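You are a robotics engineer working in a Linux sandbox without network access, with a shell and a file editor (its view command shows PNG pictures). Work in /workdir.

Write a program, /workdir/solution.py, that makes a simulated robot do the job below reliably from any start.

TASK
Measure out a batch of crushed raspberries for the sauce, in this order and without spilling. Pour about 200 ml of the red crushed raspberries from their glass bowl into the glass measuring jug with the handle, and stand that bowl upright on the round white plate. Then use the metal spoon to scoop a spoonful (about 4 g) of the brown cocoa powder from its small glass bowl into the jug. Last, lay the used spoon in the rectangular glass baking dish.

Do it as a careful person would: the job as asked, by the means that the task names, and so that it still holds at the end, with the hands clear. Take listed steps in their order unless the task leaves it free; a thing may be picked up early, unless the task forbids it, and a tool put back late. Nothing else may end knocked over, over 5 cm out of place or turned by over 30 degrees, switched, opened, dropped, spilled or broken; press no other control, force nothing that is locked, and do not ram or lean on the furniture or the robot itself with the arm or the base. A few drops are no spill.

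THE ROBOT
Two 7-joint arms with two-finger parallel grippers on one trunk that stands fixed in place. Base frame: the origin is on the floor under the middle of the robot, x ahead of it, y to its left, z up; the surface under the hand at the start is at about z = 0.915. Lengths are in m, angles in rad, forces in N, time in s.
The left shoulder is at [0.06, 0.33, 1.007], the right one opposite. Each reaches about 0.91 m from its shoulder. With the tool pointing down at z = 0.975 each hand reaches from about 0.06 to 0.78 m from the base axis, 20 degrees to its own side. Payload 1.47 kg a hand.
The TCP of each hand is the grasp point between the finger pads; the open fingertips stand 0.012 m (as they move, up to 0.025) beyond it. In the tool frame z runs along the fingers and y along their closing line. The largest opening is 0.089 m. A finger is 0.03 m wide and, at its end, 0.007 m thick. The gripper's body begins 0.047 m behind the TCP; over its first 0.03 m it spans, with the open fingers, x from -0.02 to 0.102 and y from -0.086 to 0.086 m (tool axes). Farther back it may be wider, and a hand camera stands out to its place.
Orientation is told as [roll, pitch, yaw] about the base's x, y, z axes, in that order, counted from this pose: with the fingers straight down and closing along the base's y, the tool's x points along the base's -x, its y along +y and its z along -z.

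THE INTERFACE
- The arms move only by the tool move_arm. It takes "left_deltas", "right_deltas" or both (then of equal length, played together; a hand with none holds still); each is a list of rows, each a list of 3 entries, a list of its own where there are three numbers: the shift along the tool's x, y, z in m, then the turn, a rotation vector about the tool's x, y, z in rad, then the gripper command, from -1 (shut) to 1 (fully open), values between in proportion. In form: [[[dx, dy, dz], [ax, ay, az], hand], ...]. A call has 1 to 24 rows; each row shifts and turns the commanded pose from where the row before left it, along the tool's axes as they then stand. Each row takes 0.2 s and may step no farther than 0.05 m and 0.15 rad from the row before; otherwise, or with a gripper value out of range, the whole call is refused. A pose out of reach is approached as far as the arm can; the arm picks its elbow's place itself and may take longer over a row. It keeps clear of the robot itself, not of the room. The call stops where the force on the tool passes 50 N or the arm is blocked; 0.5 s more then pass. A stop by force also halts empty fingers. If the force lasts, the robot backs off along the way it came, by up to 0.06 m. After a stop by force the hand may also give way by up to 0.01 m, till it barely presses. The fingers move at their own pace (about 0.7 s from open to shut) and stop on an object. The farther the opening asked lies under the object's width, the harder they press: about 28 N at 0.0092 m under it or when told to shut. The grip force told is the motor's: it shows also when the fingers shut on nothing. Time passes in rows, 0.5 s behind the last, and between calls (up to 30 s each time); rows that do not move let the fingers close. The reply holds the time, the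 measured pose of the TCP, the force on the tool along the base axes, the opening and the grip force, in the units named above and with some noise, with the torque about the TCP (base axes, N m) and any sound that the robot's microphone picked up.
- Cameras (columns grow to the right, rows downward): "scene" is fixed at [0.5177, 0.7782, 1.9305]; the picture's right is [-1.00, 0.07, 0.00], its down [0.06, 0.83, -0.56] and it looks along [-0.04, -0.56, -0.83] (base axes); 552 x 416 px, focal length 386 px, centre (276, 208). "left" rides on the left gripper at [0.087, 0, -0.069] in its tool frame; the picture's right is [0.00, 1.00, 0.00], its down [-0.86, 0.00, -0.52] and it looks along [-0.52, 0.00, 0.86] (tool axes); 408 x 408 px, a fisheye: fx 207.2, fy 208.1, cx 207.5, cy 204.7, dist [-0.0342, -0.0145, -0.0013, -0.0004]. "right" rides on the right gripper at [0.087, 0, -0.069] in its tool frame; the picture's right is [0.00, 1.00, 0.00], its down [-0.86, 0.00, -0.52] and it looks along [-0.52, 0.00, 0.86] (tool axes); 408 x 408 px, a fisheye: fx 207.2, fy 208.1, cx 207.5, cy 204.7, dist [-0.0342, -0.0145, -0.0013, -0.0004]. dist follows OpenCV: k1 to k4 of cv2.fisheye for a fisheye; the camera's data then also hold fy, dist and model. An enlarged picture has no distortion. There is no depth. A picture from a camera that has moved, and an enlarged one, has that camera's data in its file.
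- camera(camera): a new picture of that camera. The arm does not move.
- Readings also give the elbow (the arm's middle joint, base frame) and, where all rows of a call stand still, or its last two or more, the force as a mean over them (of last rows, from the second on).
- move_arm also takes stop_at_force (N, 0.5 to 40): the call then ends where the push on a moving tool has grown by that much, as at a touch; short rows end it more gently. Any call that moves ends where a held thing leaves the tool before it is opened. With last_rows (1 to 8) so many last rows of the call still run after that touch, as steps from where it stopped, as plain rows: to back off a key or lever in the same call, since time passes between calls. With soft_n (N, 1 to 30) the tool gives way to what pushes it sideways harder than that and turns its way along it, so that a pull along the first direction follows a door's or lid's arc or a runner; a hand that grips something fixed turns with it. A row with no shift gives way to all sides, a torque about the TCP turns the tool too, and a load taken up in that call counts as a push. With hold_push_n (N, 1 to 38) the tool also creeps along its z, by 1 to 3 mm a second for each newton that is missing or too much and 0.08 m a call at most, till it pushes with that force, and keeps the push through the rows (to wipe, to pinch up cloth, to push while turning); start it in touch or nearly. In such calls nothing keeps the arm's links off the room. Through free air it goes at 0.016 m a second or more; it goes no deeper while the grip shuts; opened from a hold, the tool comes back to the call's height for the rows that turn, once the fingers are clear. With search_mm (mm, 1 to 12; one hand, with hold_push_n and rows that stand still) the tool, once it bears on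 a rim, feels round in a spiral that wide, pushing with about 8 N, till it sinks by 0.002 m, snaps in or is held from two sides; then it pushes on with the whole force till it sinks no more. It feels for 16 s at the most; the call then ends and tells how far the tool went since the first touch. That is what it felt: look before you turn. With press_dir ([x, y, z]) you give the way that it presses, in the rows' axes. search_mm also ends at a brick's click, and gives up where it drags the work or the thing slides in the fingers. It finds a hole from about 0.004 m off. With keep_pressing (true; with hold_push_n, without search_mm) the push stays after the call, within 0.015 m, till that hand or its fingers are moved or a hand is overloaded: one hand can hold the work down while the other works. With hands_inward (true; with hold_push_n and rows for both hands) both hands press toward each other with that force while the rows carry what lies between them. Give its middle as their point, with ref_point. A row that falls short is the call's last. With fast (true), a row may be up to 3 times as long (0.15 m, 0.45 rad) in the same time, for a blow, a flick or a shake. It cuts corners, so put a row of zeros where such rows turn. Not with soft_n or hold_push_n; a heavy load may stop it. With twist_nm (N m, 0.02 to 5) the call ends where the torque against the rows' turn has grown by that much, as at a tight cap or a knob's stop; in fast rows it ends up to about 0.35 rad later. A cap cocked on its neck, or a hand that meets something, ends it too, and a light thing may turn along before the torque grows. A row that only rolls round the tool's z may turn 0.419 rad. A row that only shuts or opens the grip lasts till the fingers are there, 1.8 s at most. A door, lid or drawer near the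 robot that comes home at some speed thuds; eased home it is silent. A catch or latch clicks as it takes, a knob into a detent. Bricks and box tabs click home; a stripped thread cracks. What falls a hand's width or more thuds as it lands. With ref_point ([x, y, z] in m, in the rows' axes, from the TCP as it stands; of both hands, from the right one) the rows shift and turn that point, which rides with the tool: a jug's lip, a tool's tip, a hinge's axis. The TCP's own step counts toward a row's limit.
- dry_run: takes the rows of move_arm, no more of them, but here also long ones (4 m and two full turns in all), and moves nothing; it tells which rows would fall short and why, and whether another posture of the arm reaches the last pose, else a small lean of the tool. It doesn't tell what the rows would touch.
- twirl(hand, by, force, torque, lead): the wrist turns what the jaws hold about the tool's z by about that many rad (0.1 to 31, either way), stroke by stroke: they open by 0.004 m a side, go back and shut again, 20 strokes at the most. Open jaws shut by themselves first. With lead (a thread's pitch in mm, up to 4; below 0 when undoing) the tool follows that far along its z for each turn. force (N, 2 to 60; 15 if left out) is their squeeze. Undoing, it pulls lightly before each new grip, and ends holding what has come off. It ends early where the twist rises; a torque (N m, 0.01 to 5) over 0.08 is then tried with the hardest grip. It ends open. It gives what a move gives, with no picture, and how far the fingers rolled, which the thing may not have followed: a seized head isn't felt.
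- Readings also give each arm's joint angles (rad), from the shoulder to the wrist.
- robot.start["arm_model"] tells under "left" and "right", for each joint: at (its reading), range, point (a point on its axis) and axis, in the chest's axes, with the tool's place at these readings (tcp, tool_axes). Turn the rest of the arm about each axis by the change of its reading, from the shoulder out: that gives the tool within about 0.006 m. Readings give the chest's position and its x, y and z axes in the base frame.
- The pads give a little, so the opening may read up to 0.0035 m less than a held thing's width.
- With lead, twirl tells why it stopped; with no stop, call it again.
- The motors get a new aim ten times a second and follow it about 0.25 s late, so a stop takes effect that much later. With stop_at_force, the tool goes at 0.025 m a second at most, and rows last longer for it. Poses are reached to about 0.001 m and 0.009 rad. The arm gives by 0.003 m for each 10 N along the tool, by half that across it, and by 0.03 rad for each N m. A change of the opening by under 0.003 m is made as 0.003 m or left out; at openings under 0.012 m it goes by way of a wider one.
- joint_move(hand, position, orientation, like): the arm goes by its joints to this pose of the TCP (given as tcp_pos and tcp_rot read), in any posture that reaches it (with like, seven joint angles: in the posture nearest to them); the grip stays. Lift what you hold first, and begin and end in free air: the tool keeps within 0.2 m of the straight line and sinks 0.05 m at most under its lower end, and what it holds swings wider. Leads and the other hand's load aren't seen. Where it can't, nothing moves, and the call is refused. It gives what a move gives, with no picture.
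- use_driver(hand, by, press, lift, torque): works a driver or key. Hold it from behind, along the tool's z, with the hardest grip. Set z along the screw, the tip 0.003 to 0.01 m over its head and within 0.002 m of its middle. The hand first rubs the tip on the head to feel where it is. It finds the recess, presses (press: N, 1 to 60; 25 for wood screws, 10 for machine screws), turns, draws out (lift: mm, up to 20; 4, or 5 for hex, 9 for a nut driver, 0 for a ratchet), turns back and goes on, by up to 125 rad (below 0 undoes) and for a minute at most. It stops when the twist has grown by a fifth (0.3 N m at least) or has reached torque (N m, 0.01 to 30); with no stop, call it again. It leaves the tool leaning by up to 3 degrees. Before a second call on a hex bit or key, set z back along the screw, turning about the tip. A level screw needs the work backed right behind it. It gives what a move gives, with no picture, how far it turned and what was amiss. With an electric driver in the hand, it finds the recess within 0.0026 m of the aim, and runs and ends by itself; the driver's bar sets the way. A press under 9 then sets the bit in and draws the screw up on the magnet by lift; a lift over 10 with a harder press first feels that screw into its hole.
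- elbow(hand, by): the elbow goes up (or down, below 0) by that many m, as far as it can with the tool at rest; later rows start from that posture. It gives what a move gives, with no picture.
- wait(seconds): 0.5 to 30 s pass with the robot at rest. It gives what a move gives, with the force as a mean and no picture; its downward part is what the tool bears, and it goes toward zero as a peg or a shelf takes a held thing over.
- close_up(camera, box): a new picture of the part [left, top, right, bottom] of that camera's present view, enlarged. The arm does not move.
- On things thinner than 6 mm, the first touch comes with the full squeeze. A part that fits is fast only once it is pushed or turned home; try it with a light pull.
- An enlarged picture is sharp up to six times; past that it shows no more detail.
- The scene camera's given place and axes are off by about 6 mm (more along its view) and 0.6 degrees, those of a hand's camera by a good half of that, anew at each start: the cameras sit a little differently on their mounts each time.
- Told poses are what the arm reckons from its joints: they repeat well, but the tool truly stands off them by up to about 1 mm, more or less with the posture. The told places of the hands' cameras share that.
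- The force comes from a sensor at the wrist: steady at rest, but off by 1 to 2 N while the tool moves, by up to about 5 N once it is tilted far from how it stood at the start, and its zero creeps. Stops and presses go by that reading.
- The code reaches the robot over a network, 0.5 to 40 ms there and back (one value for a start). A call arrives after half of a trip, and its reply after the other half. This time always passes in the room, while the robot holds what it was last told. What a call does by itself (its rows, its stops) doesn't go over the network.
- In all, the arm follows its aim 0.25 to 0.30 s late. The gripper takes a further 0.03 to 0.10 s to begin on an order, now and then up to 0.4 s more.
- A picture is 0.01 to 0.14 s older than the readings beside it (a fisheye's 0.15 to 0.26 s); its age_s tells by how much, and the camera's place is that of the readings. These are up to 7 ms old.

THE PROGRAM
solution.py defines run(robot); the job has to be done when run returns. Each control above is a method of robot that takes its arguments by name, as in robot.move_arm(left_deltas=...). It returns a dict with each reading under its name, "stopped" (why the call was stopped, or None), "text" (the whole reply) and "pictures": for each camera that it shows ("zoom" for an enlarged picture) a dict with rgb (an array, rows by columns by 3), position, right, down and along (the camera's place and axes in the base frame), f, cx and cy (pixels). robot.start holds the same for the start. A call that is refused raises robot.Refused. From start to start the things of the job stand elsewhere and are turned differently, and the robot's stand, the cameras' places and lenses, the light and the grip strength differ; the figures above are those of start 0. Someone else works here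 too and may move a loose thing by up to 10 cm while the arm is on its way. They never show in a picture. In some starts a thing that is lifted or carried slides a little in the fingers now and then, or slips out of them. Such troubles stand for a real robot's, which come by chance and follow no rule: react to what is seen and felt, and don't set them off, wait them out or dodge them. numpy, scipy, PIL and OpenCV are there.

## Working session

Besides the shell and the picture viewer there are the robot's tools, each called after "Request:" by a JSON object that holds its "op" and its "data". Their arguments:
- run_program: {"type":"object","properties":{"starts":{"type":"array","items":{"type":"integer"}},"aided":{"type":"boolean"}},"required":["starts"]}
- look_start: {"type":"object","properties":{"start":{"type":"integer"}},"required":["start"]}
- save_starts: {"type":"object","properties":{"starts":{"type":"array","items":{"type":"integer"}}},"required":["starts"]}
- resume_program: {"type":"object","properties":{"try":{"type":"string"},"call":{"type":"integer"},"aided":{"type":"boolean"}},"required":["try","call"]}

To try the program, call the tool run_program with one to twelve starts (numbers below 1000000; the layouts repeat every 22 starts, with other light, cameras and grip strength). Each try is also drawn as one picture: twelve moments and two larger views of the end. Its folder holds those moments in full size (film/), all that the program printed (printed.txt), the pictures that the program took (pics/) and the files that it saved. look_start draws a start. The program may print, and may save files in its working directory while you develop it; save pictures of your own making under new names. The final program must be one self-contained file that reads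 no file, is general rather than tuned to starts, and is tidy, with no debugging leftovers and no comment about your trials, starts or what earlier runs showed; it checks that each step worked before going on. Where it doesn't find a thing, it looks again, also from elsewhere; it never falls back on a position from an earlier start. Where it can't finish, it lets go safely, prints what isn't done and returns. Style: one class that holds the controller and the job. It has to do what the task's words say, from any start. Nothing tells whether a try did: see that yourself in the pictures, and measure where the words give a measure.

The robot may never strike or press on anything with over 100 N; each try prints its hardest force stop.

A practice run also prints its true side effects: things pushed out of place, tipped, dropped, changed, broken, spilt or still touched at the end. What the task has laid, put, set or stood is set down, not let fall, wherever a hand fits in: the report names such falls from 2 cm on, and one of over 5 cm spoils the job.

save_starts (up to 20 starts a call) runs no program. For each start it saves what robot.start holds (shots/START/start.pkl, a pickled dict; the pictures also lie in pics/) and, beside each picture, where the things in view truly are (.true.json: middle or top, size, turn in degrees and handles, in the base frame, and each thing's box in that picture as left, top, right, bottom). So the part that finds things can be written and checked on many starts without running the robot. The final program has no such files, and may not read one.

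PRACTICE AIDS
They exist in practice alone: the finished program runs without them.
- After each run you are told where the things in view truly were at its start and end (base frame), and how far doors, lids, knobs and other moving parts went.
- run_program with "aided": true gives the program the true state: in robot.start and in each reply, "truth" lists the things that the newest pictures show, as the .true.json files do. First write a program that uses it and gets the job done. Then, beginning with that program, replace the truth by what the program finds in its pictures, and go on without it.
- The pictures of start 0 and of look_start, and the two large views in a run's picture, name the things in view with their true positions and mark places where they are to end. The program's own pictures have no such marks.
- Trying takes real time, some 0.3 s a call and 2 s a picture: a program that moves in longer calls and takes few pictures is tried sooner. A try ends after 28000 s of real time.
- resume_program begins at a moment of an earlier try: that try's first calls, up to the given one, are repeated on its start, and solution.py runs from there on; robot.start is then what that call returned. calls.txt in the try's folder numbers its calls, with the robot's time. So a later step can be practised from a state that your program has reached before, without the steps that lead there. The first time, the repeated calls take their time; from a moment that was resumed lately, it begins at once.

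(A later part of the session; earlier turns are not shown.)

```bash
cd /workdir; cat src/b_motion.py
```

```text
class Cook:
    """Holds the controller and the job."""

    def __init__(self, robot):
        self.robot = robot
        self.now = dict(robot.start)
        self.chest = np.array(self.now["chest position"])
        self.aim = {hand: self.tool(hand) for hand in HANDS}
        self.opening = {hand: min(self.now[hand + "_gripper_width"], 0.089) for hand in HANDS}
        self.things, self.vacated, self.lost, self.views = {}, {}, set(), []
        self.held = self.hand = self.grip = None
        self.first_grip, self.regrips = None, 0
        self.fills, self.kept = [], np.inf
        self.cocoa, self.load, self.depth = 0.0, 0.0, 0.0
        self.cameras = {camera: dict(picture) for camera, picture in self.now["pictures"].items()}
        self.lens = {hand: np.linalg.inv(self.tool(hand)) @ camera_pose(self.cameras[hand]) for hand in HANDS}
        self.mount = {camera: np.eye(4) for camera in CAMERAS}
        self.doubt = {"scene": 0.011, "left": 0.005, "right": 0.005}
        self.random = np.random.default_rng(0)

    # ---------------------------------------------------------------- readings

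    def call(self, control, **arguments):
        reply = getattr(self.robot, control)(**arguments)
        self.now.update(reply)
        return reply

    def act(self, control, **arguments):
        """Call a control that takes time; gives the reason if it stopped early or was broken off."""
        refusal = None
        for _ in range(4):
            try:
                reply = self.call("wait", seconds=0.5) if refusal else self.call(control, **arguments)
                return refusal or reply["stopped"]
            except self.robot.Refused as error:
                refusal = refusal or str(error)
        raise RuntimeError(refusal)

    def tool(self, hand):
        axes = Rotation.from_euler("xyz", self.now[hand + "_tcp_rot"]).as_matrix() @ TOOL_DOWN
        return pose(self.now[hand + "_tcp_pos"], axes)

    def joints(self, hand):
        return np.array(self.now[hand + "_joint angles"])

    # -------------------------------------------------------------- arm model

    def forward(self, hand, q):
        """Tool poses, joint places and joint axes for rows of joint angles."""
        model = self.robot.start["arm_model"][hand]
        change = np.atleast_2d(q) - model["at"]
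        axes, shift = np.tile(np.eye(3), (len(change), 1, 1)), np.tile(self.chest, (len(change), 1))
        places, hinges = np.empty((2, len(change), 7, 3))
        for i, (point, axis) in enumerate(zip(np.array(model["point"]), unit(model["axis"]))):
            places[:, i], hinges[:, i] = axes @ point + shift, axes @ axis
            cross, angle = np.cross(np.eye(3), axis), change[:, i, None, None]
            axes = axes @ (np.eye(3) + np.sin(angle) * cross + (1 - np.cos(angle)) * (cross @ cross))
            shift = places[:, i] - axes @ point
        return pose(axes @ model["tcp"] + shift, axes @ np.transpose(model["tool_axes"])), places, hinges

    def limits(self, hand):
        return np.transpose(self.robot.start["arm_model"][hand]["range"])

    def solve(self, hand, goals, q, steps, unwind=0.0, rise=0.0):
        """Joint angles near q that reach the goals, found as the arm finds them, and by how much they miss.

        The spare joint can be used to unwind the upper arm or to raise the elbow.
        """
        low, high = self.limits(hand)
        for step in range(steps + 1):
            tool, places, hinges = self.forward(hand, q)
            twist = goals[..., :3, :3] @ np.swapaxes(tool[:, :3, :3], 1, 2)
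            sine = (twist[:, [2, 0, 1], [1, 2, 0]] - twist[:, [1, 2, 0], [2, 0, 1]]) / 2
            angle = np.arctan2(length(sine), (np.trace(twist, axis1=1, axis2=2) - 1) / 2)
            error = np.c_[goals[..., :3, 3] - tool[:, :3, 3], 0.3 * unit(sine) * angle[:, None]]
            if step == steps:
                return q, length(error)
            error *= np.minimum(1, 0.12 / (length(error) + 1e-9))[:, None]
            columns = np.concatenate([np.cross(hinges, tool[:, None, :3, 3] - places), 0.3 * hinges], 2)
            jacobian = np.swapaxes(columns, 1, 2)
            climb = np.cross(hinges, places[:, 3:4] - places)[..., 2] * (np.arange(7) < 3)
            wish = (rise * climb - unwind * q * (np.arange(7) == 2)) * (step < steps - 4)
            rest = error[..., None] - jacobian @ wish[..., None]
            change = columns @ np.linalg.solve(jacobian @ columns + 1e-4 * np.eye(6), rest)
            q = np.clip(q + wish + change[..., 0], low + 0.03, high - 0.03)

    def postures(self, hand, goals):
        """Elbow-up postures for tool poses, and by how much they miss."""
        sign = -1 if hand == "left" else 1
        toward = bearing(goals[:, :3, 3] - 0.2 * goals[:, :3, 2] - self.shoulder(hand))
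        q = np.tile([0, -0.1, 0, 1.6, 0, 1.4, 0.0], (len(goals), 1))
        q[:, 0] = sign * toward
        rest = np.swapaxes(self.forward(hand, q)[0][:, :3, :3], 1, 2) @ goals[:, :3, :3]
        q[:, 6] = sign * np.arctan2(rest[:, 1, 0] - rest[:, 0, 1], rest[:, 0, 0] + rest[:, 1, 1])
        return self.solve(hand, goals, q, 24, unwind=0.3)

    def raised(self, hand, q):
        """The postures to which raising the elbow leads, unless it would wind the upper arm farther round."""
        higher = self.solve(hand, self.forward(hand, q)[0], q, 18, rise=4)[0]
        return np.where(np.abs(higher[:, 2:3]) < np.abs(q[:, 2:3]), higher, q)

    def shoulder(self, hand):
        return self.chest + self.robot.start["arm_model"][hand]["point"][0]

    def balls(self, hand, q, opening=None, load=None):
        """Centres and radii of balls over the arm, the hand, the fingers and what they hold."""
        tool, places, hinges = self.forward(hand, q)
        opening = self.opening[hand] if opening is None else opening
        side, tip = opening / 2 + 0.005, self.fingertip(opening) - 0.008
        fingers = [[x, s * y, z, r] for s in (-1, 1) for x, y, z, r in (
            (-0.008, side, tip, 0.008), (0.008, side, tip, 0.008), (0, side + 0.004, -0.015, 0.014),
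            (0, side / 2 + 0.045, -0.05, 0.016))]
        if load is None:
            load = self.carried(self.held, self.grip) if self.held and hand == self.hand else np.zeros((0, 4))
        own = np.r_[HAND_BALLS, fingers, load]
        shoulder, elbow, wrist = places[:, 1], places[:, 3], places[:, 5]
        forearm = hinges[:, 4] * np.sum((elbow - wrist) * hinges[:, 4], -1)[:, None]
        links = [(shoulder + elbow) / 2, elbow] + [wrist + share * forearm for share in (0.75, 0.5, 0.25, 0)]
        radii = np.r_[0.075, 0.085, 0.065, 0.055, 0.055, 0.062, own[:, 3]]
        return np.concatenate([np.stack(links, 1), moved(tool, own[:, :3])], 1), radii

    @staticmethod
    def carried(name, grip):
        """The balls over a thing in the frame of the tool; a grip is the tool's pose in the frame of the thing."""
        return np.c_[moved(np.linalg.inv(grip), BALLS[name][:, :3]), BALLS[name][:, 3]]

    @staticmethod
    def fingertip(opening):
        """How far the fingertips stand beyond the TCP."""
        return np.interp(opening, [0, 0.025, 0.04, 0.089], [0.025, 0.0245, 0.023, 0.012])

    def room(self, centres, skip=()):
        """Distances from points to the nearest thing on the counter."""
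        nearest = np.full(centres.shape[:-1], 1.0)
        for name, thing in self.things.items():
            if name in skip or name == "spoon":
                continue
            local = (centres - thing[:3, 3]) @ thing[:3, :3]
            flat = local[..., :2]
            if name == "lamp":
                gaps = length(local[..., None, :] - BALLS[name][:, :3]) - BALLS[name][:, 3]
                nearest = np.minimum(nearest, gaps.min(-1))
                continue
            if name == "dish":
                outside = length(np.maximum(np.abs(flat) - DISH_HALF, 0))
                sideways, above = np.maximum(outside, (DISH_FLOOR - np.abs(flat)).min(-1)), local[..., 2] - DISH_HEIGHT
            else:
                sideways, above = length(flat) - ROUND[name][0] - 0.003, local[..., 2] - ROUND[name][1]
            if name == "jug":
                for end in (-0.105, 0.064):
                    sideways = np.minimum(sideways, length(flat - [end, 0]) - 0.026)
            nearest = np.minimum(nearest, np.hypot(np.maximum(sideways, 0), np.maximum(above, 0))
                                 + np.minimum(np.maximum(sideways, above), 0))
        return nearest

    def clearance(self, hand, q, touching=(), opening=None, load=None, alone=False):
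        """The least gap between the arm and the room; the fingers and their load may touch what is named."""
        centres, radii = self.balls(hand, q, opening, load)
        tips = 6 + len(HAND_BALLS)
        gaps = np.c_[self.room(centres[:, :tips]), self.room(centres[:, tips:], touching)]
        floor = centres[..., 2] - COUNTER
        floor[:, :6] -= [-1, 0.11, 0.11, 0.11, 0.11, 0.09]
        if "counter" in touching:
            floor[:, tips:] = 1
        gaps = np.minimum(np.minimum(gaps, floor), SIDE_ROOM - np.abs(centres[..., 1])) - radii
        gaps[:, :6] -= 0.015
        other = HANDS[hand == "left"]
        for top, radius in ((self.chest + [-0.03, 0, 1], 0.06), (self.shoulder(hand), 0.075)):
            offset = centres[:, 5:] - top
            offset[..., 2] = np.maximum(offset[..., 2], 0)
            gaps[:, 5:] = np.minimum(gaps[:, 5:], length(offset) - radius - radii[5:])
        own = length(centres[:, 6:, None] - centres[:, None, :4]) - radii[6:, None] - radii[:4]
        least = np.minimum(gaps.min(1), own.min((1, 2)) + 0.01)
        if not alone:
            theirs, their_radii = self.balls(other, self.joints(other))
            apart = length(centres[:, :, None] - theirs[0]) - radii[:, None] - their_radii
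            least = np.minimum(least, apart.min((1, 2)) - 0.01)
        return least

    def merit(self, hand, q, miss, **around):
        """How good postures are: positive where they reach their pose, within the joints' range and clear."""
        low, high = self.limits(hand)
        spare = np.minimum(q - low, high - q)
        spare[:, 3] = np.minimum(spare[:, 3], 2 * (q[:, 3] - 0.4))
        worst = np.minimum(self.clearance(hand, q, **around), 0.1 * (spare.min(1) - 0.1))
        return np.where(miss < 0.002, np.minimum(worst, 0.06), np.minimum(worst, 0) - miss)

    def rehearse(self, hand, q, way, **around):
        """Follow a way (poses, or rows of poses) in thought; gives the last postures and the least merit."""
        q = np.tile(q, (len(way[-1]), 1)) if np.ndim(q) == 1 and np.ndim(way[-1]) == 3 else np.atleast_2d(q)
        least = np.full(len(q), np.inf)
        for goals in way:
            q, miss = self.solve(hand, goals, q, 5)
            least = np.minimum(least, self.merit(hand, q, miss, **around))
        return q, least

    # ----------------------------------------------------------------- moving

    def rows(self, hand, way, speed, spin):
        """Rows for move_arm that lead through the poses at these speeds (m/s, rad/s)."""
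        grip = float(np.clip(self.opening[hand] / 0.0445 - 1, -1, 1))
        rows, last = [], self.aim[hand]
        for goal in way:
            count = max(length(goal[:3, 3] - last[:3, 3]) / min(0.2 * speed, 0.048),
                        length(turn_vector(last[:3, :3].T @ goal[:3, :3])) / min(0.2 * spin, 0.145))
            count, first = max(1, int(np.ceil(count - 1e-6))), last
            for i in range(count):
                following = between(first, goal, (i + 1) / count)
                step = np.linalg.inv(last) @ following
                rows.append(([step[:3, 3].tolist(), turn_vector(step[:3, :3]).tolist(), grip], following))
                last = following
        return rows

    def follow(self, hand, way, speed=0.15, spin=0.6, **options):
        """Move the tool through the poses; gives the reason if the arm stopped early."""
        rows = self.rows(hand, way, speed, spin)
        for first in range(0, len(rows), 24):
            part = rows[first:first + 24]
            stopped = self.act("move_arm", **{hand + "_deltas": [row for row, _ in part]}, **options)
            self.aim[hand] = part[-1][1]
            off = length(self.tool(hand)[:3, 3] - self.aim[hand][:3, 3])
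            if stopped or off > 0.012:
                self.aim[hand] = self.tool(hand)
                return stopped or "the arm fell short"
        return None

    def shifted(self, hand, shift):
        return pose(shift) @ self.aim[hand]

    def inward(self, hand):
        """The level direction from the tool to its shoulder."""
        return heading(bearing(self.shoulder(hand) - self.aim[hand][:3, 3]))

    def set_fingers(self, hand, opening):
        self.opening[hand] = opening
        self.follow(hand, [self.aim[hand]] * 2)
        return self.now[hand + "_gripper_width"]

    def elbow_drop(self, hand, planned, actual):
        elbows = self.forward(hand, np.vstack([planned, actual]))[1][:, 3]
        return float(elbows[0, 2] - elbows[1, 2])

    def raise_elbow(self, hand):
        q = self.joints(hand)[None]
        drop = self.elbow_drop(hand, self.raised(hand, q), q)
        if drop > 0.005:
            self.act("elbow", hand=hand, by=drop + 0.01)

    def legs(self, hand, postures):
        """Cut a way into legs after which the elbow has to be raised again; gives them and the postures taken."""
        legs, taken, q = [[]], [], self.joints(hand)[None]
        for posture, tool in zip(postures, self.forward(hand, postures)[0]):
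            q, miss = self.solve(hand, tool[None], q, 3)
            if miss[0] > 0.004:
                return None, None
            legs[-1].append(posture)
            taken.append(q[0])
            if self.elbow_drop(hand, posture, q) > 0.04:
                legs, q = legs + [[]], self.raised(hand, q)
        return [np.array(leg) for leg in legs if leg], np.vstack([taken, self.raised(hand, q)])

    def free_way(self, hand, goal):
        """Legs of postures that lead the arm through free air to the goal, or None."""
        start = self.joints(hand)
        needed = min(0.02, self.clearance(hand, np.array([start, goal])).min() - 0.004)
        low, high = self.limits(hand)
        for attempt in range(300):
            spread = self.random.normal(size=7) * (0.1 + attempt / 500) * [1, 1, 0, 1, 0.6, 1, 1]
            lifted = spread + np.array([0, -0.3, 0, -0.2, 0, 0.4, 0]) * self.random.uniform(0, 1.5)
            shares = ((0.5,), (0.1, 0.9))[attempt % 2] if attempt else ()
            stops = [start] + [np.clip(start + s * (goal - start) + lifted, low + 0.1, high - 0.1) for s in shares] + [goal]
            postures = np.concatenate([np.linspace(a, b, 2 + int(np.abs(b - a).max() / 0.12))[1:]
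                                       for a, b in zip(stops, stops[1:])])
            if self.clearance(hand, postures).min() >= needed:
                legs, taken = self.legs(hand, postures)
                if (legs and self.clearance(hand, taken).min() >= needed - 0.005
                        and (attempt > 60 or abs(taken[-1, 2]) < 1.2)):
                    return legs
        return None

    def travel(self, hand, goal):
        """Go to a posture along a checked way; tells whether the arm got there."""
        legs = self.free_way(hand, goal)
        for leg in legs or ():
            if self.follow(hand, self.forward(hand, leg)[0], speed=0.24, spin=0.72):
                return False
            self.raise_elbow(hand)
        return legs is not None

    def park(self, hand, station=0):
        """Draw the arm back to a high lookout on its own side."""
        there = np.abs(self.forward(hand, LOOKOUTS[station])[0][0] - self.aim[hand]).max() < 0.02
        return there or self.travel(hand, LOOKOUTS[station])
```

```bash
cd /workdir; cat src/c1_look.py
```

```text
    # ---------------------------------------------------------------- looking

    def corrected(self, camera, picture):
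        """A picture with its camera's true place, as far as that is known, and with what blocks its view."""
        frame = camera_pose(picture) @ self.mount[camera]
        arms = [self.balls(hand, self.joints(hand), load=np.zeros((0, 4))) for hand in HANDS if hand != camera]
        picture = dict(picture, arms=np.concatenate([np.c_[centres[0], 0.85 * radii] for centres, radii in arms]))
        if self.held:
            picture["load"] = np.c_[moved(self.in_hand(), BALLS[self.held][:, :3]), BALLS[self.held][:, 3]]
        return dict(picture, position=frame[:3, 3], right=frame[:3, 0], down=frame[:3, 1], along=frame[:3, 2],
                    camera=camera, doubt=self.doubt[camera], opening=self.now.get(camera + "_gripper_width"))

    def picture(self, camera):
        return self.corrected(camera, self.call("camera", camera=camera)["pictures"][camera])

    def enlarged(self, camera, centre, radius, finest=0.0009):
        """The best picture that the camera gives of a ball, with pixels no finer than asked; None if out of view."""
        data = self.cameras[camera]
        if camera in HANDS:
            frame = self.tool(camera) @ self.lens[camera]
            data = dict(data, position=frame[:3, 3], right=frame[:3, 0], down=frame[:3, 1], along=frame[:3, 2])
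        size, middle = np.array(data["rgb"].shape[1::-1]), project(data, centre)
        distance = length(centre - data["position"])
        half = data["f"] * radius / distance
        if (np.abs(middle - size / 2) > size / 2 + 0.1 * half).any():
            return None
        low, high = np.maximum(middle - half, 0), np.minimum(middle + half, size)
        if camera in HANDS and length(np.maximum(size / 2 - low, high - size / 2)) > 225:
            return self.picture(camera)
        box = np.r_[low, high].round().astype(int).tolist()
        picture = self.corrected(camera, self.call("close_up", camera=camera, box=box)["pictures"]["zoom"])
        scale = distance / picture["f"] / finest
        if scale < 1:
            picture["rgb"] = cv2.resize(picture["rgb"], None, fx=scale, fy=scale, interpolation=cv2.INTER_AREA)
            picture.update({key: picture[key] * scale for key in ("f", "fy", "cx", "cy") if key in picture})
        return picture

    def calibrate(self, picture, outline, spread):
        """Find how a camera sits on its mount from edges whose place is known."""
        frame = camera_pose(picture)
        change, _ = fit([dict(picture, doubt=0)],
                        lambda change: placed(frame @ np.linalg.inv(frame @ nudge(change)), outline), spread, blur=0)
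        self.mount[picture["camera"]] = self.mount[picture["camera"]] @ nudge(change)

    def elsewhere(self, name, places):
        """Whether the other things leave room for this one at the places."""
        skip = (name, "lamp") + {"bowl": ("plate",), "plate": ("bowl",), "dish": ()}.get(name, ("dish",))
        return self.room(places * [1, 1, 0] + (COUNTER + 0.01) * UP, skip) > 0.02

    def favour(self, name, centre, bonus):
        """Weights for a search: none where other things stand, and more where this one was."""
        return lambda places: self.elsewhere(name, places) * (1 + bonus * (length(places - centre) < 0.012))

    def examine(self, name, guess, half):
        """Score and pose of a thing within half of a guess, from enlarged pictures."""
        centre, outline = guess[:3, 3], OUTLINES[name]
        radius = length(outline[outline[..., 2] < 0.2][:, :2]).max() + half + 0.02
        pictures = [self.enlarged(camera, centre + SEARCH[name][0] * UP, radius) for camera in CAMERAS]
        pictures = [picture for picture in pictures if picture]
        if not pictures:
            return 0.0, guess
        score, rough = search(name, pictures, centre, half, self.favour(name, centre, 0.2))[0]
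        if name == "lamp":
            rough = max(rough @ spun(UP, np.radians(np.arange(0, 360, 8))), key=lambda lamp: sum(
                edges(view, *crossing(view, placed(lamp, outline))).mean() for view in self.views))
        elif name in PLAIN:
            rough[:3, :3] = guess[:3, :3]
        elif name == "dish" and rough[:3, 0] @ guess[:3, 0] < 0:
            rough = rough @ spun(UP, np.pi)

        def shape(change):
            return placed(rough @ slide(change), outline)

        spread = [0.003, 0.003, 0.06 * (name not in PLAIN)]
        change, scores = fit(pictures, shape, spread)
        near = [picture for picture, seen in zip(pictures, scores)
                if seen > 0.6 * scores.max() and length(picture["position"] - centre) < 0.35]
        if near:
            change, _ = fit(near, shape, spread)
        return score, rough @ slide(change)

    def seek(self, names):
        """Find things anywhere on the counter; where one does not show, look again from elsewhere."""
        self.views, missing = [], list(names)
        for number, stations in enumerate(((1, 1), (0, 0), (0, 1), (1, 0), (2, 2))):
            for hand, station in zip(HANDS, stations):
                if not self.held or hand != self.hand:
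                    self.park(hand, station)
                    self.set_fingers(hand, 0.0)
                    self.views.append(self.picture(hand))
            if number == 0:
                continue
            self.views.append(self.picture("scene"))
            for name in missing[:]:
                centre = np.array([0.5, -0.05, COUNTER + RESTING.get(name, 0)])
                found = search(name, self.views, centre, 0.95 if name == "lamp" else 0.7, self.favour(name, centre, 0), 4)
                examined = sorted([self.examine(name, guess, 0.025) for score, guess in found if score > 0.7 * found[0][0]],
                                  key=lambda pair: -pair[0])
                if examined and examined[0][0] > max([SURE] + [1.3 * score for score, _ in examined[1:]]):
                    self.things[name] = examined[0][1]
                    missing.remove(name)
            if not missing:
                break
        for hand in HANDS:
            if not self.held or hand != self.hand:
                self.park(hand)
        if set(missing) - {"lamp"}:
            raise RuntimeError("not found: " + ", ".join(missing))

    def survey(self):
        """Find all the things, and how the cameras sit."""
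        for hand in HANDS:
            self.calibrate(dict(self.corrected(hand, self.cameras[hand]), opening=None),
                           placed(self.tool(hand), FINGER_EDGES), [0.002, 0.002, 0.003, 0.004, 0.004, 0.004])
            self.opening[hand] = 0.0
        self.seek(SEARCH)
        rims = np.concatenate([placed(self.things[name], OUTLINES[name]) for name in ROUND])
        centre = rims.mean((0, 1))
        self.calibrate(self.enlarged("scene", centre, length(rims - centre).max() + 0.03), rims,
                       [0.006, 0.006, 0.009, 0.01, 0.01, 0.01])
        self.doubt["scene"] = 0.004

    def confirm(self, name):
        """Whether a hand's camera, from close by, shows a thing about where it was; if so, refine its pose."""
        old, outline = self.things[name], OUTLINES[name]
        distance, camera = min((length(moved(self.tool(hand), LENS) - old[:3, 3]), hand) for hand in HANDS)
        if distance > 0.35 or name == "dish":
            return False
        picture = self.picture(camera)
        change, _ = fit([picture], lambda change: placed(old @ slide(change), outline),
                        [0.005, 0.005, 0.06 * (name not in PLAIN)], blur=0.001)
        pixels, normals = crossing(picture, placed(old @ slide(change), outline))
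        part = PARTS.get(name, np.zeros_like)(outline[:, 0, 0]).astype(int)
        shown = np.bincount(part, sample(np.float32(~hidden(picture)), pixels[None])[0])
        scores = (np.bincount(part, edges(picture, pixels, normals)) / (shown + 1))[shown > 0.35 * np.bincount(part)]
        if len(scores) and scores.min() > 0.6:
            self.things[name] = old @ slide(change)
            return True
        return False

    def look(self, name):
        """Bring the pose of a thing up to date; tells whether it is still about where it was."""
        if self.confirm(name):
            return True
        old = self.things[name]
        score, new = self.examine(name, old, 0.12)
        if apart(name, old, new) > 0.018:
            score, new = self.examine(name, new, 0.02)
        stayed = apart(name, old, new) < 0.018
        if score < (SURE / 4 if stayed else SURE):
            self.lost.add(name)
            raise RuntimeError(f"the {name} is out of sight")
        self.things[name] = new
        return stayed

    def look_round(self):
        """Notice things that have been moved."""
        pictures = [self.picture(camera) for camera in CAMERAS]
        self.views += pictures
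        for name, thing in list(self.things.items()):
            if name != "lamp" and not (name == "plate" and self.on_plate()):
                centre = thing[:3, 3]
                _, rough = search(name, pictures, centre, 0.12, self.favour(name, centre, 0.3))[0]
                if length(rough[:3, 3] - centre) > 0.015:
                    score, new = self.examine(name, thing, 0.12)
                    if score > SURE:
                        self.things[name] = new

    def in_hand(self):
        """The pose of the held thing."""
        return self.aim[self.hand] @ np.linalg.inv(self.grip)

    def look_in_hand(self):
        """Bring the grip up to date, since things give and slide in the fingers."""
        thing, outline = self.in_hand(), OUTLINES[self.held]
        if self.held == "bowl":
            pivot, spread = self.grip[:3, 3], [0.001, 0.003, 0.003, 0.06, 0.06, 0]
            picture = self.picture(self.hand)
        else:
            pivot, spread = moved(self.grip, [0, 0, 0.015]), [0.006, 0.0005, 0.001, 0, 0.1, 0.01]
            picture = self.enlarged(self.hand, moved(thing, [0.055, 0, 0]), 0.06, 0.0004)
            outline = outline[(outline[:, 0, 0] > 0) & (outline[:, 0, 0] < (0.07 if self.load else 1))]

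        def slid(change):
            return pose(pivot) @ nudge(change) @ pose(-pivot)

        change, scores = fit([dict(picture, load=np.zeros((0, 4)), doubt=0.002)],
                             lambda change: placed(thing @ slid(change), outline), spread, blur=0.0008)
        if scores[0] > 0.25:
            self.grip = np.linalg.inv(slid(change)) @ self.grip

    def contents(self, name, cameras):
        """The ml of raspberries in a standing vessel, by each camera that sees their edge through its mouth."""
        (level, radius, widening, volume), (mouth, height) = GAUGES[name], ROUND[name]
        thing, circle, volumes = self.things[name], strokes(ring(1, 0), step=0.05), []
        rim = OUTLINES[name][OUTLINES[name][:, 0, 2] > height - 0.004]
        for picture in filter(None, [self.enlarged(camera, moved(thing, 0.06 * UP), 0.12, 0.0005) for camera in cameras]):
            shift, _ = fit([picture], lambda shift: placed(pose([*shift, 0]) @ thing, rim), [0.003, 0.003])
            centre = thing[:3, 3] + [*shift, 0]
            pixels = project(picture, centre + level * UP + radius * circle[:, 0])
            crossings = on_level(picture, pixels, centre[2] + height) - centre
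            arc = circle[(length(crossings[:, :2]) < mouth - 0.008) & (sample(np.float32(~hidden(picture)), pixels[None])[0] > 0.5)]
            if len(arc) > 0.12 * len(circle):
                (_, _, more), scores = fit([dict(picture, doubt=0)],
                                           lambda change: centre + level * UP + change + arc * (radius + widening * change[2]),
                                           [0.002, 0.002, 0.008], blur=0.0005, response=red_edges)
                if scores[0] > 0.45:
                    volumes.append(volume + 1e6 * np.pi * more * (radius + widening * more / 2) ** 2)
        return volumes

    def spoonful(self):
        """The g of cocoa on the spoon, from the area of its heap; the heap's mirror image is a deeper brown."""
        spoon, step = self.in_hand(), 0.0005
        picture = self.enlarged(self.hand, moved(spoon, SPOON_HEAD), 0.055, step)
        offsets = level_grid([0.012, 0], 84, step, 0)
        pixels = project(picture, moved(spoon, SPOON_HEAD + 0.006 * UP + offsets))
        red, _, blue = np.moveaxis(sample(smooth(picture["rgb"].astype(np.float32), 0.7), pixels), 2, 0)
        brown, paleness = sample(tint(picture, "brown"), pixels) > 0.5, blue / (red + 1)
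        on_head = length(offsets / [0.024, 0.015, 1]) < 1
        heap = patch(brown & (paleness > 0.24), on_head)
        if heap.any():
            heap = patch(brown & (np.abs(paleness / np.median(paleness[heap]) - 1.05) < 0.27), on_head)
        return HEAP_WEIGHT * (1e4 * step ** 2 * heap.sum()) ** 2

    def on_plate(self):
        return "bowl" in self.things and length((self.things["bowl"] - self.things["plate"])[:2, 3]) < 0.028

    def in_dish(self):
        if "spoon" not in self.things:
            return False
        ends = moved(np.linalg.inv(self.things["dish"]) @ self.things["spoon"], BALLS["spoon"][:, :3])
        return (np.abs(ends[:, :2]) < DISH_FLOOR + 0.015).all()

    def free_spots(self, radius):
        """Places between the things where the counter shows bare for that far round, each with its room to spare."""
        centre, count = np.mean([self.things[name][:3, 3] for name in ("jug", "cocoa", "plate")], 0), 160
        places = level_grid(centre, count, MAP_STEP, COUNTER)
        among = np.zeros(places.shape[:2], np.uint8)
        feet = np.concatenate([moved(thing, ring(0.045, 0)) for thing in [*self.things.values(), *self.vacated.values()]])
        cv2.fillConvexPoly(among, cv2.convexHull(np.round((feet - centre)[:, :2] / MAP_STEP + count).astype(np.int32)), 1)
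        plain = np.max([sample(1 - clutter(view).max(2) - hidden(view).astype(np.float32), project(view, places))
                        for view in self.views], 0)
        for name, thing in self.vacated.items():
            plain[length(moved(np.linalg.inv(thing), places)[..., :2] / FOOTPRINTS[name]) < 1] = 1
        bare = ndimage.distance_transform_edt((smooth(plain, 1) > 0.5) & (self.room(places + 0.01 * UP) > 0.005)) * MAP_STEP
        spare = np.minimum(bare - radius, ndimage.distance_transform_edt(among) * MAP_STEP - 0.02)
        spots = []
        while spare.max() > 0 and len(spots) < 40:
            at = np.unravel_index(spare.argmax(), spare.shape)
            spots.append([*places[at], spare[at]])
            spare[length(places - places[at]) < 0.035] = 0
        return np.reshape(spots, (-1, 4))
```

```bash
cd /workdir; cat src/c2_plan.py
```

```text
    # --------------------------------------------------------------- planning

    @staticmethod
    def transit(a, b):
        """Two legs of poses from a to b that climb early and sink late."""
        way = []
        for share in np.arange(1, 11) / 10:
            goal = between(a, b, share)
            rise = b[..., 2, 3] - a[..., 2, 3]
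            goal[..., 2, 3] = a[..., 2, 3] + rise * np.clip(2 * share - (rise < 0), 0, 1)
            way.append(goal)
        return way[:6], way[6:]

    def trial(self, name, hand, grip, stage, alone):
        """For each way of a stage: the first and the last posture, and the least merit on it."""
        ways = np.swapaxes(stage.ways @ grip, 0, 1)
        begin, miss = self.postures(hand, ways[0])
        end, margin, near = begin.copy(), np.full(len(begin), -1.0), miss < 0.002
        if near.any():
            end[near], margin[near] = self.rehearse(hand, begin[near], ways[:, near], touching=stage.touching + (name,),
                                                    load=self.carried(name, grip), opening=0.02, alone=alone)
        return begin, end, margin

    def chain(self, name, hand, grip, stages, held=False):
        """The cheapest way through the first stage from which the arm can run through the others too.

        Gives the cost of all, the index of that way and its first posture, or None.
        """
        around, needed = dict(load=self.carried(name, grip), opening=0.02, alone=not held), 0.0 if held else 0.005
        tools, ends, total, firsts = self.aim[hand][None], self.joints(hand)[None], np.zeros(1), None
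        for stage in stages:
            ways = np.swapaxes(stage.ways @ grip, 0, 1)
            begin, q, margin = self.trial(name, hand, grip, stage, not held)
            after = np.flatnonzero(margin > needed)
            if not len(after):
                return None
            level = stage.level and (held or firsts is not None)
            before, after = (a.ravel() for a in np.meshgrid(np.arange(len(total) if level else 1), after))
            cost = total[before] + stage.cost[after] + (0.3 if level else 0.03) * np.abs(begin[after] - ends[before]).max(1)
            likely = np.argsort(cost - 60 * np.minimum(margin[after], 0.02))[:160]
            before, after, cost = before[likely], after[likely], cost[likely]
            q, margin = q[after], margin[after]
            if level:
                q = ends[before]
                for leg in self.transit(tools[before], ways[0][after]):
                    q, passing = self.rehearse(hand, q, leg, touching=(name,), **around)
                    q, margin = self.raised(hand, q), np.minimum(margin, passing)
                q, passing = self.rehearse(hand, q, ways[:, after], touching=stage.touching + (name,), **around)
                margin = np.minimum(margin, passing)
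            total = cost + 60 * (0.02 - np.minimum(margin, 0.02))
            order = np.array([i for i in np.argsort(total) if margin[i] > needed], int)
            order = order[np.sort(np.unique(after[order], return_index=True)[1])]
            if not len(order):
                return None
            before, after = before[order], after[order]
            firsts = [(i, begin[i]) for i in after] if firsts is None else [firsts[i] for i in before]
            tools, ends, total = ways[-1][after], q[order], total[order]
        return (total[0], *firsts[0])

    @staticmethod
    def bowl_grip(lean, side):
        """A pinch on the wall that leans round the closing line by that many degrees."""
        radius, height = ROUND["bowl"]
        wall, lean = turn(ACROSS, np.radians(17)), np.radians(lean)
        axes = wall @ tool_axes(-UP, side * AHEAD) @ turn(ACROSS, lean)
        inside = 0.041 + 0.01 * lean - 0.025 * np.cos(lean) - 0.015 * np.sin(lean)
        return pose([radius - 0.001, 0, height] - inside * wall @ UP, axes)

    @staticmethod
    def spoon_grip(lean, side):
        """A grip on the handle's edges with a corner of the fingertips on the counter and the camera to that side."""
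        axes = turn(UP, np.pi * (side < 0)) @ turn(ACROSS, -np.radians(lean)) @ tool_axes(-UP, -ACROSS)
        return pose([-0.018, 0, -RESTING["spoon"]] - axes @ [-0.015, 0, 0.025], axes)

    def grips(self, name, working):
        """Grips with their costs: the firm ones for pouring and scooping, or all that serve for carrying."""
        if name == "bowl":
            return [((lean / 15) ** 2, self.bowl_grip(lean, side))
                    for lean in ((0,) if working else (0, 12, 22, 30, 38, 46)) for side in (1, -1)]
        choices = [(0, 40, 1), (0.2, 20, 1), (0.3, 40, -1), (0.4, 20, -1)]
        return [(cost, self.spoon_grip(lean, side)) for cost, lean, side in choices[:1 if working else None]]

    @staticmethod
    def approach(name):
        """From where the fingers come to a thing, in its own frame: along the wall of the bowl, else from above."""
        return turn(ACROSS, np.radians(17 * (name == "bowl"))) @ UP

    def picking(self, name, things):
        """Ways that come to things at these poses and lift them."""
        steps = [PINCH[name][3] * self.approach(name), 0 * UP, 0.07 * UP] + [0.14 * UP] * (name == "bowl")
        return Stage(things[:, None] @ pose(steps), np.zeros(len(things)), ("counter", "plate") if self.on_plate() else ("counter",), False)

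    def lifting(self, name):
        thing = self.things[name]
        return self.picking(name, pose(thing[:3, 3]) @ spun(UP, COMPASS) if name == "bowl" else thing[None])

    def pouring_pose(self, direction, lip, tilt):
        """The bowl tilted by that many degrees with its lip, which lies that far round from the grip, over the jug."""
        radius, height = ROUND["bowl"]
        above = ROUND["jug"][1] + np.interp(tilt, [0, 20, 30, 45, 60], [0.114, 0.09, 0.07, 0.05, 0.038])
        spout = pose(np.multiply.outer(above, UP) + 0.005 * AHEAD) @ spun(ACROSS, np.radians(tilt))
        return (pose(self.things["jug"][:3, 3]) @ spun(UP, direction) @ spout @ pose([-radius, 0, -height])
                @ spun(UP, -np.asarray(lip)))

    def pouring(self):
        direction, lip = POURS.T
        ways = self.pouring_pose(direction[:, None], lip[:, None], np.array([0, 18, 36, 54, 70, 36, 0]))
        return Stage(ways, 1.2 * (np.pi - np.abs(lip)) ** 2, ("jug",), True)

    def standing(self):
        """Ways that bring the bowl down on the plate, from above or, to reach farther, from the robot's side."""
        place = self.things["plate"][:3, 3] + FLOORS["plate"] * UP
        back = heading(bearing(min(map(self.shoulder, HANDS), key=lambda shoulder: length(shoulder - place)) - place))
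        ways, cost = [], []
        for short in (0, 0.008, 0.016):
            for coming, height in ((0, 0.09), (0.06, 0.09), (0.06, 0.05)):
                steps = place + short * back + [coming * back + height * UP, 0.035 * UP, 0 * UP]
                ways.append(pose(steps) @ spun(UP, COMPASS)[:, None])
                cost.append(np.full(len(COMPASS), 70 * short + coming))
        return Stage(np.concatenate(ways), np.concatenate(cost), ("counter", "plate"), True)

    @staticmethod
    def spoon_pose(place, direction, point, pitch, roll=0.0):
        """The spoon with a point of it at the place, pitched head down and rolled by that many degrees."""
        axes = turn(UP, direction) @ turn(ACROSS, np.radians(pitch)) @ turn(AHEAD, np.radians(roll))
        return pose(place - axes @ point, axes)

    def scooping(self):
        """Ways that dip the spoon's tip into the cocoa, sweep it to the far wall and lift it out level."""
        ahead, height, pitch, deep = np.array([
            [-0.020, 0.085, 42, 0], [-0.018, 0.040, 45, 0], [-0.004, 0.0155, 45, 1], [0.010, 0.0105, 42, 1],
            [0.023, 0.0125, 35, 1], [0.031, 0.019, 27, 0.7], [0.034, 0.0315, 17, 0.3], [0.034, 0.047, 7, 0],
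            [0.034, 0.064, 0, 0], [0.034, 0.145, 0, 0]]).T
        direction = COMPASS[:, None]
        tip = self.things["cocoa"][:3, 3] + ahead[:, None] * heading(direction) + np.outer(height - deep * self.depth, UP)
        return Stage(self.spoon_pose(tip, direction, SPOON_TIP, pitch), np.zeros(len(COMPASS)), ("cocoa", "counter"), False)

    def tipping(self):
        """Ways that turn the spoon over in the mouth of the jug, best of all head down."""
        ways, cost = [], []
        share = np.array([0, 0.25, 0.5, 0.75, 1, 0.5])
        for pitch, roll, sink, extra in ((95, 0, 0.02, 0), (80, 90, 0.02, 0.1), (80, -90, 0.02, 0.1), (62, 95, 0.015, 0.5),
                                         (62, -95, 0.015, 0.5), (40, 100, 0.01, 1.2), (40, -100, 0.01, 1.2),
                                         (50, 70, 0.015, 2), (50, -70, 0.015, 2)):
            height = ROUND["jug"][1] + 0.03 + np.array([0, 0, -0.5, -1, -1, 0]) * sink + [0, 0, 0, 0, 0, 0.02]
            head = self.things["jug"][:3, 3] + height[:, None] * UP
            ways.append(self.spoon_pose(head, COMPASS[:, None], SPOON_HEAD, share * pitch, share * roll))
            cost.append(np.full(len(COMPASS), extra))
        return Stage(np.concatenate(ways), np.concatenate(cost), ("jug",), True)

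    def laying(self):
        """Ways that bring the spoon down flat on the floor of the dish."""
        x, y, yaw = (a.ravel() for a in np.meshgrid(np.arange(-4, 5) * 0.025, np.arange(-3, 4) * 0.02, COMPASS))
        spoon = pose(np.c_[x, y, np.full(len(x), FLOORS["dish"] + RESTING["spoon"])]) @ spun(UP, yaw)
        balls = BALLS["spoon"]
        spare = (DISH_FLOOR - np.abs(moved(spoon, balls[:, :3])[..., :2]) - balls[:, 3:]).min((1, 2))
        inside = spare > 0.008
        ways = self.things["dish"] @ pose(np.outer([0.065, 0.03, 0], UP)) @ spoon[inside, None]
        return Stage(ways, 40 * np.maximum(0.04 - spare[inside], 0), ("counter",), False)

    def resting(self, takers):
        """Ways that put the held thing down on the counter where one of the takers can pick it up again."""
        name = self.held
        spots = self.free_spots(0.085 if name == "bowl" else 0.06)
        things = (pose(spots[:, :3] + RESTING.get(name, 0) * UP)[:, None] @ spun(UP, COMPASS)).reshape(-1, 4, 4)
        if not len(things):
            raise RuntimeError("there is no room on the counter")
        cost = np.full(len(things), np.inf)
        for extra, hand, grip, _ in takers:
            margin = self.trial(name, hand, grip, self.picking(name, things), True)[2]
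            cost = np.minimum(cost, np.where(margin > 0.01, extra + 60 * np.maximum(0.03 - margin, 0), np.inf))
        if name == "bowl":
            cost = np.repeat(np.sort(cost.reshape(len(spots), -1))[:, 1], len(COMPASS))
        cost += np.repeat(30 * np.maximum(0.04 - spots[:, 3], 0), len(COMPASS))
        ways = pose(np.outer([0.14 if name == "bowl" else 0.07, 0.03, 0], UP)) @ things[:, None]
        return Stage(ways[cost < np.inf], cost[cost < np.inf], ("counter",), name == "bowl")
```

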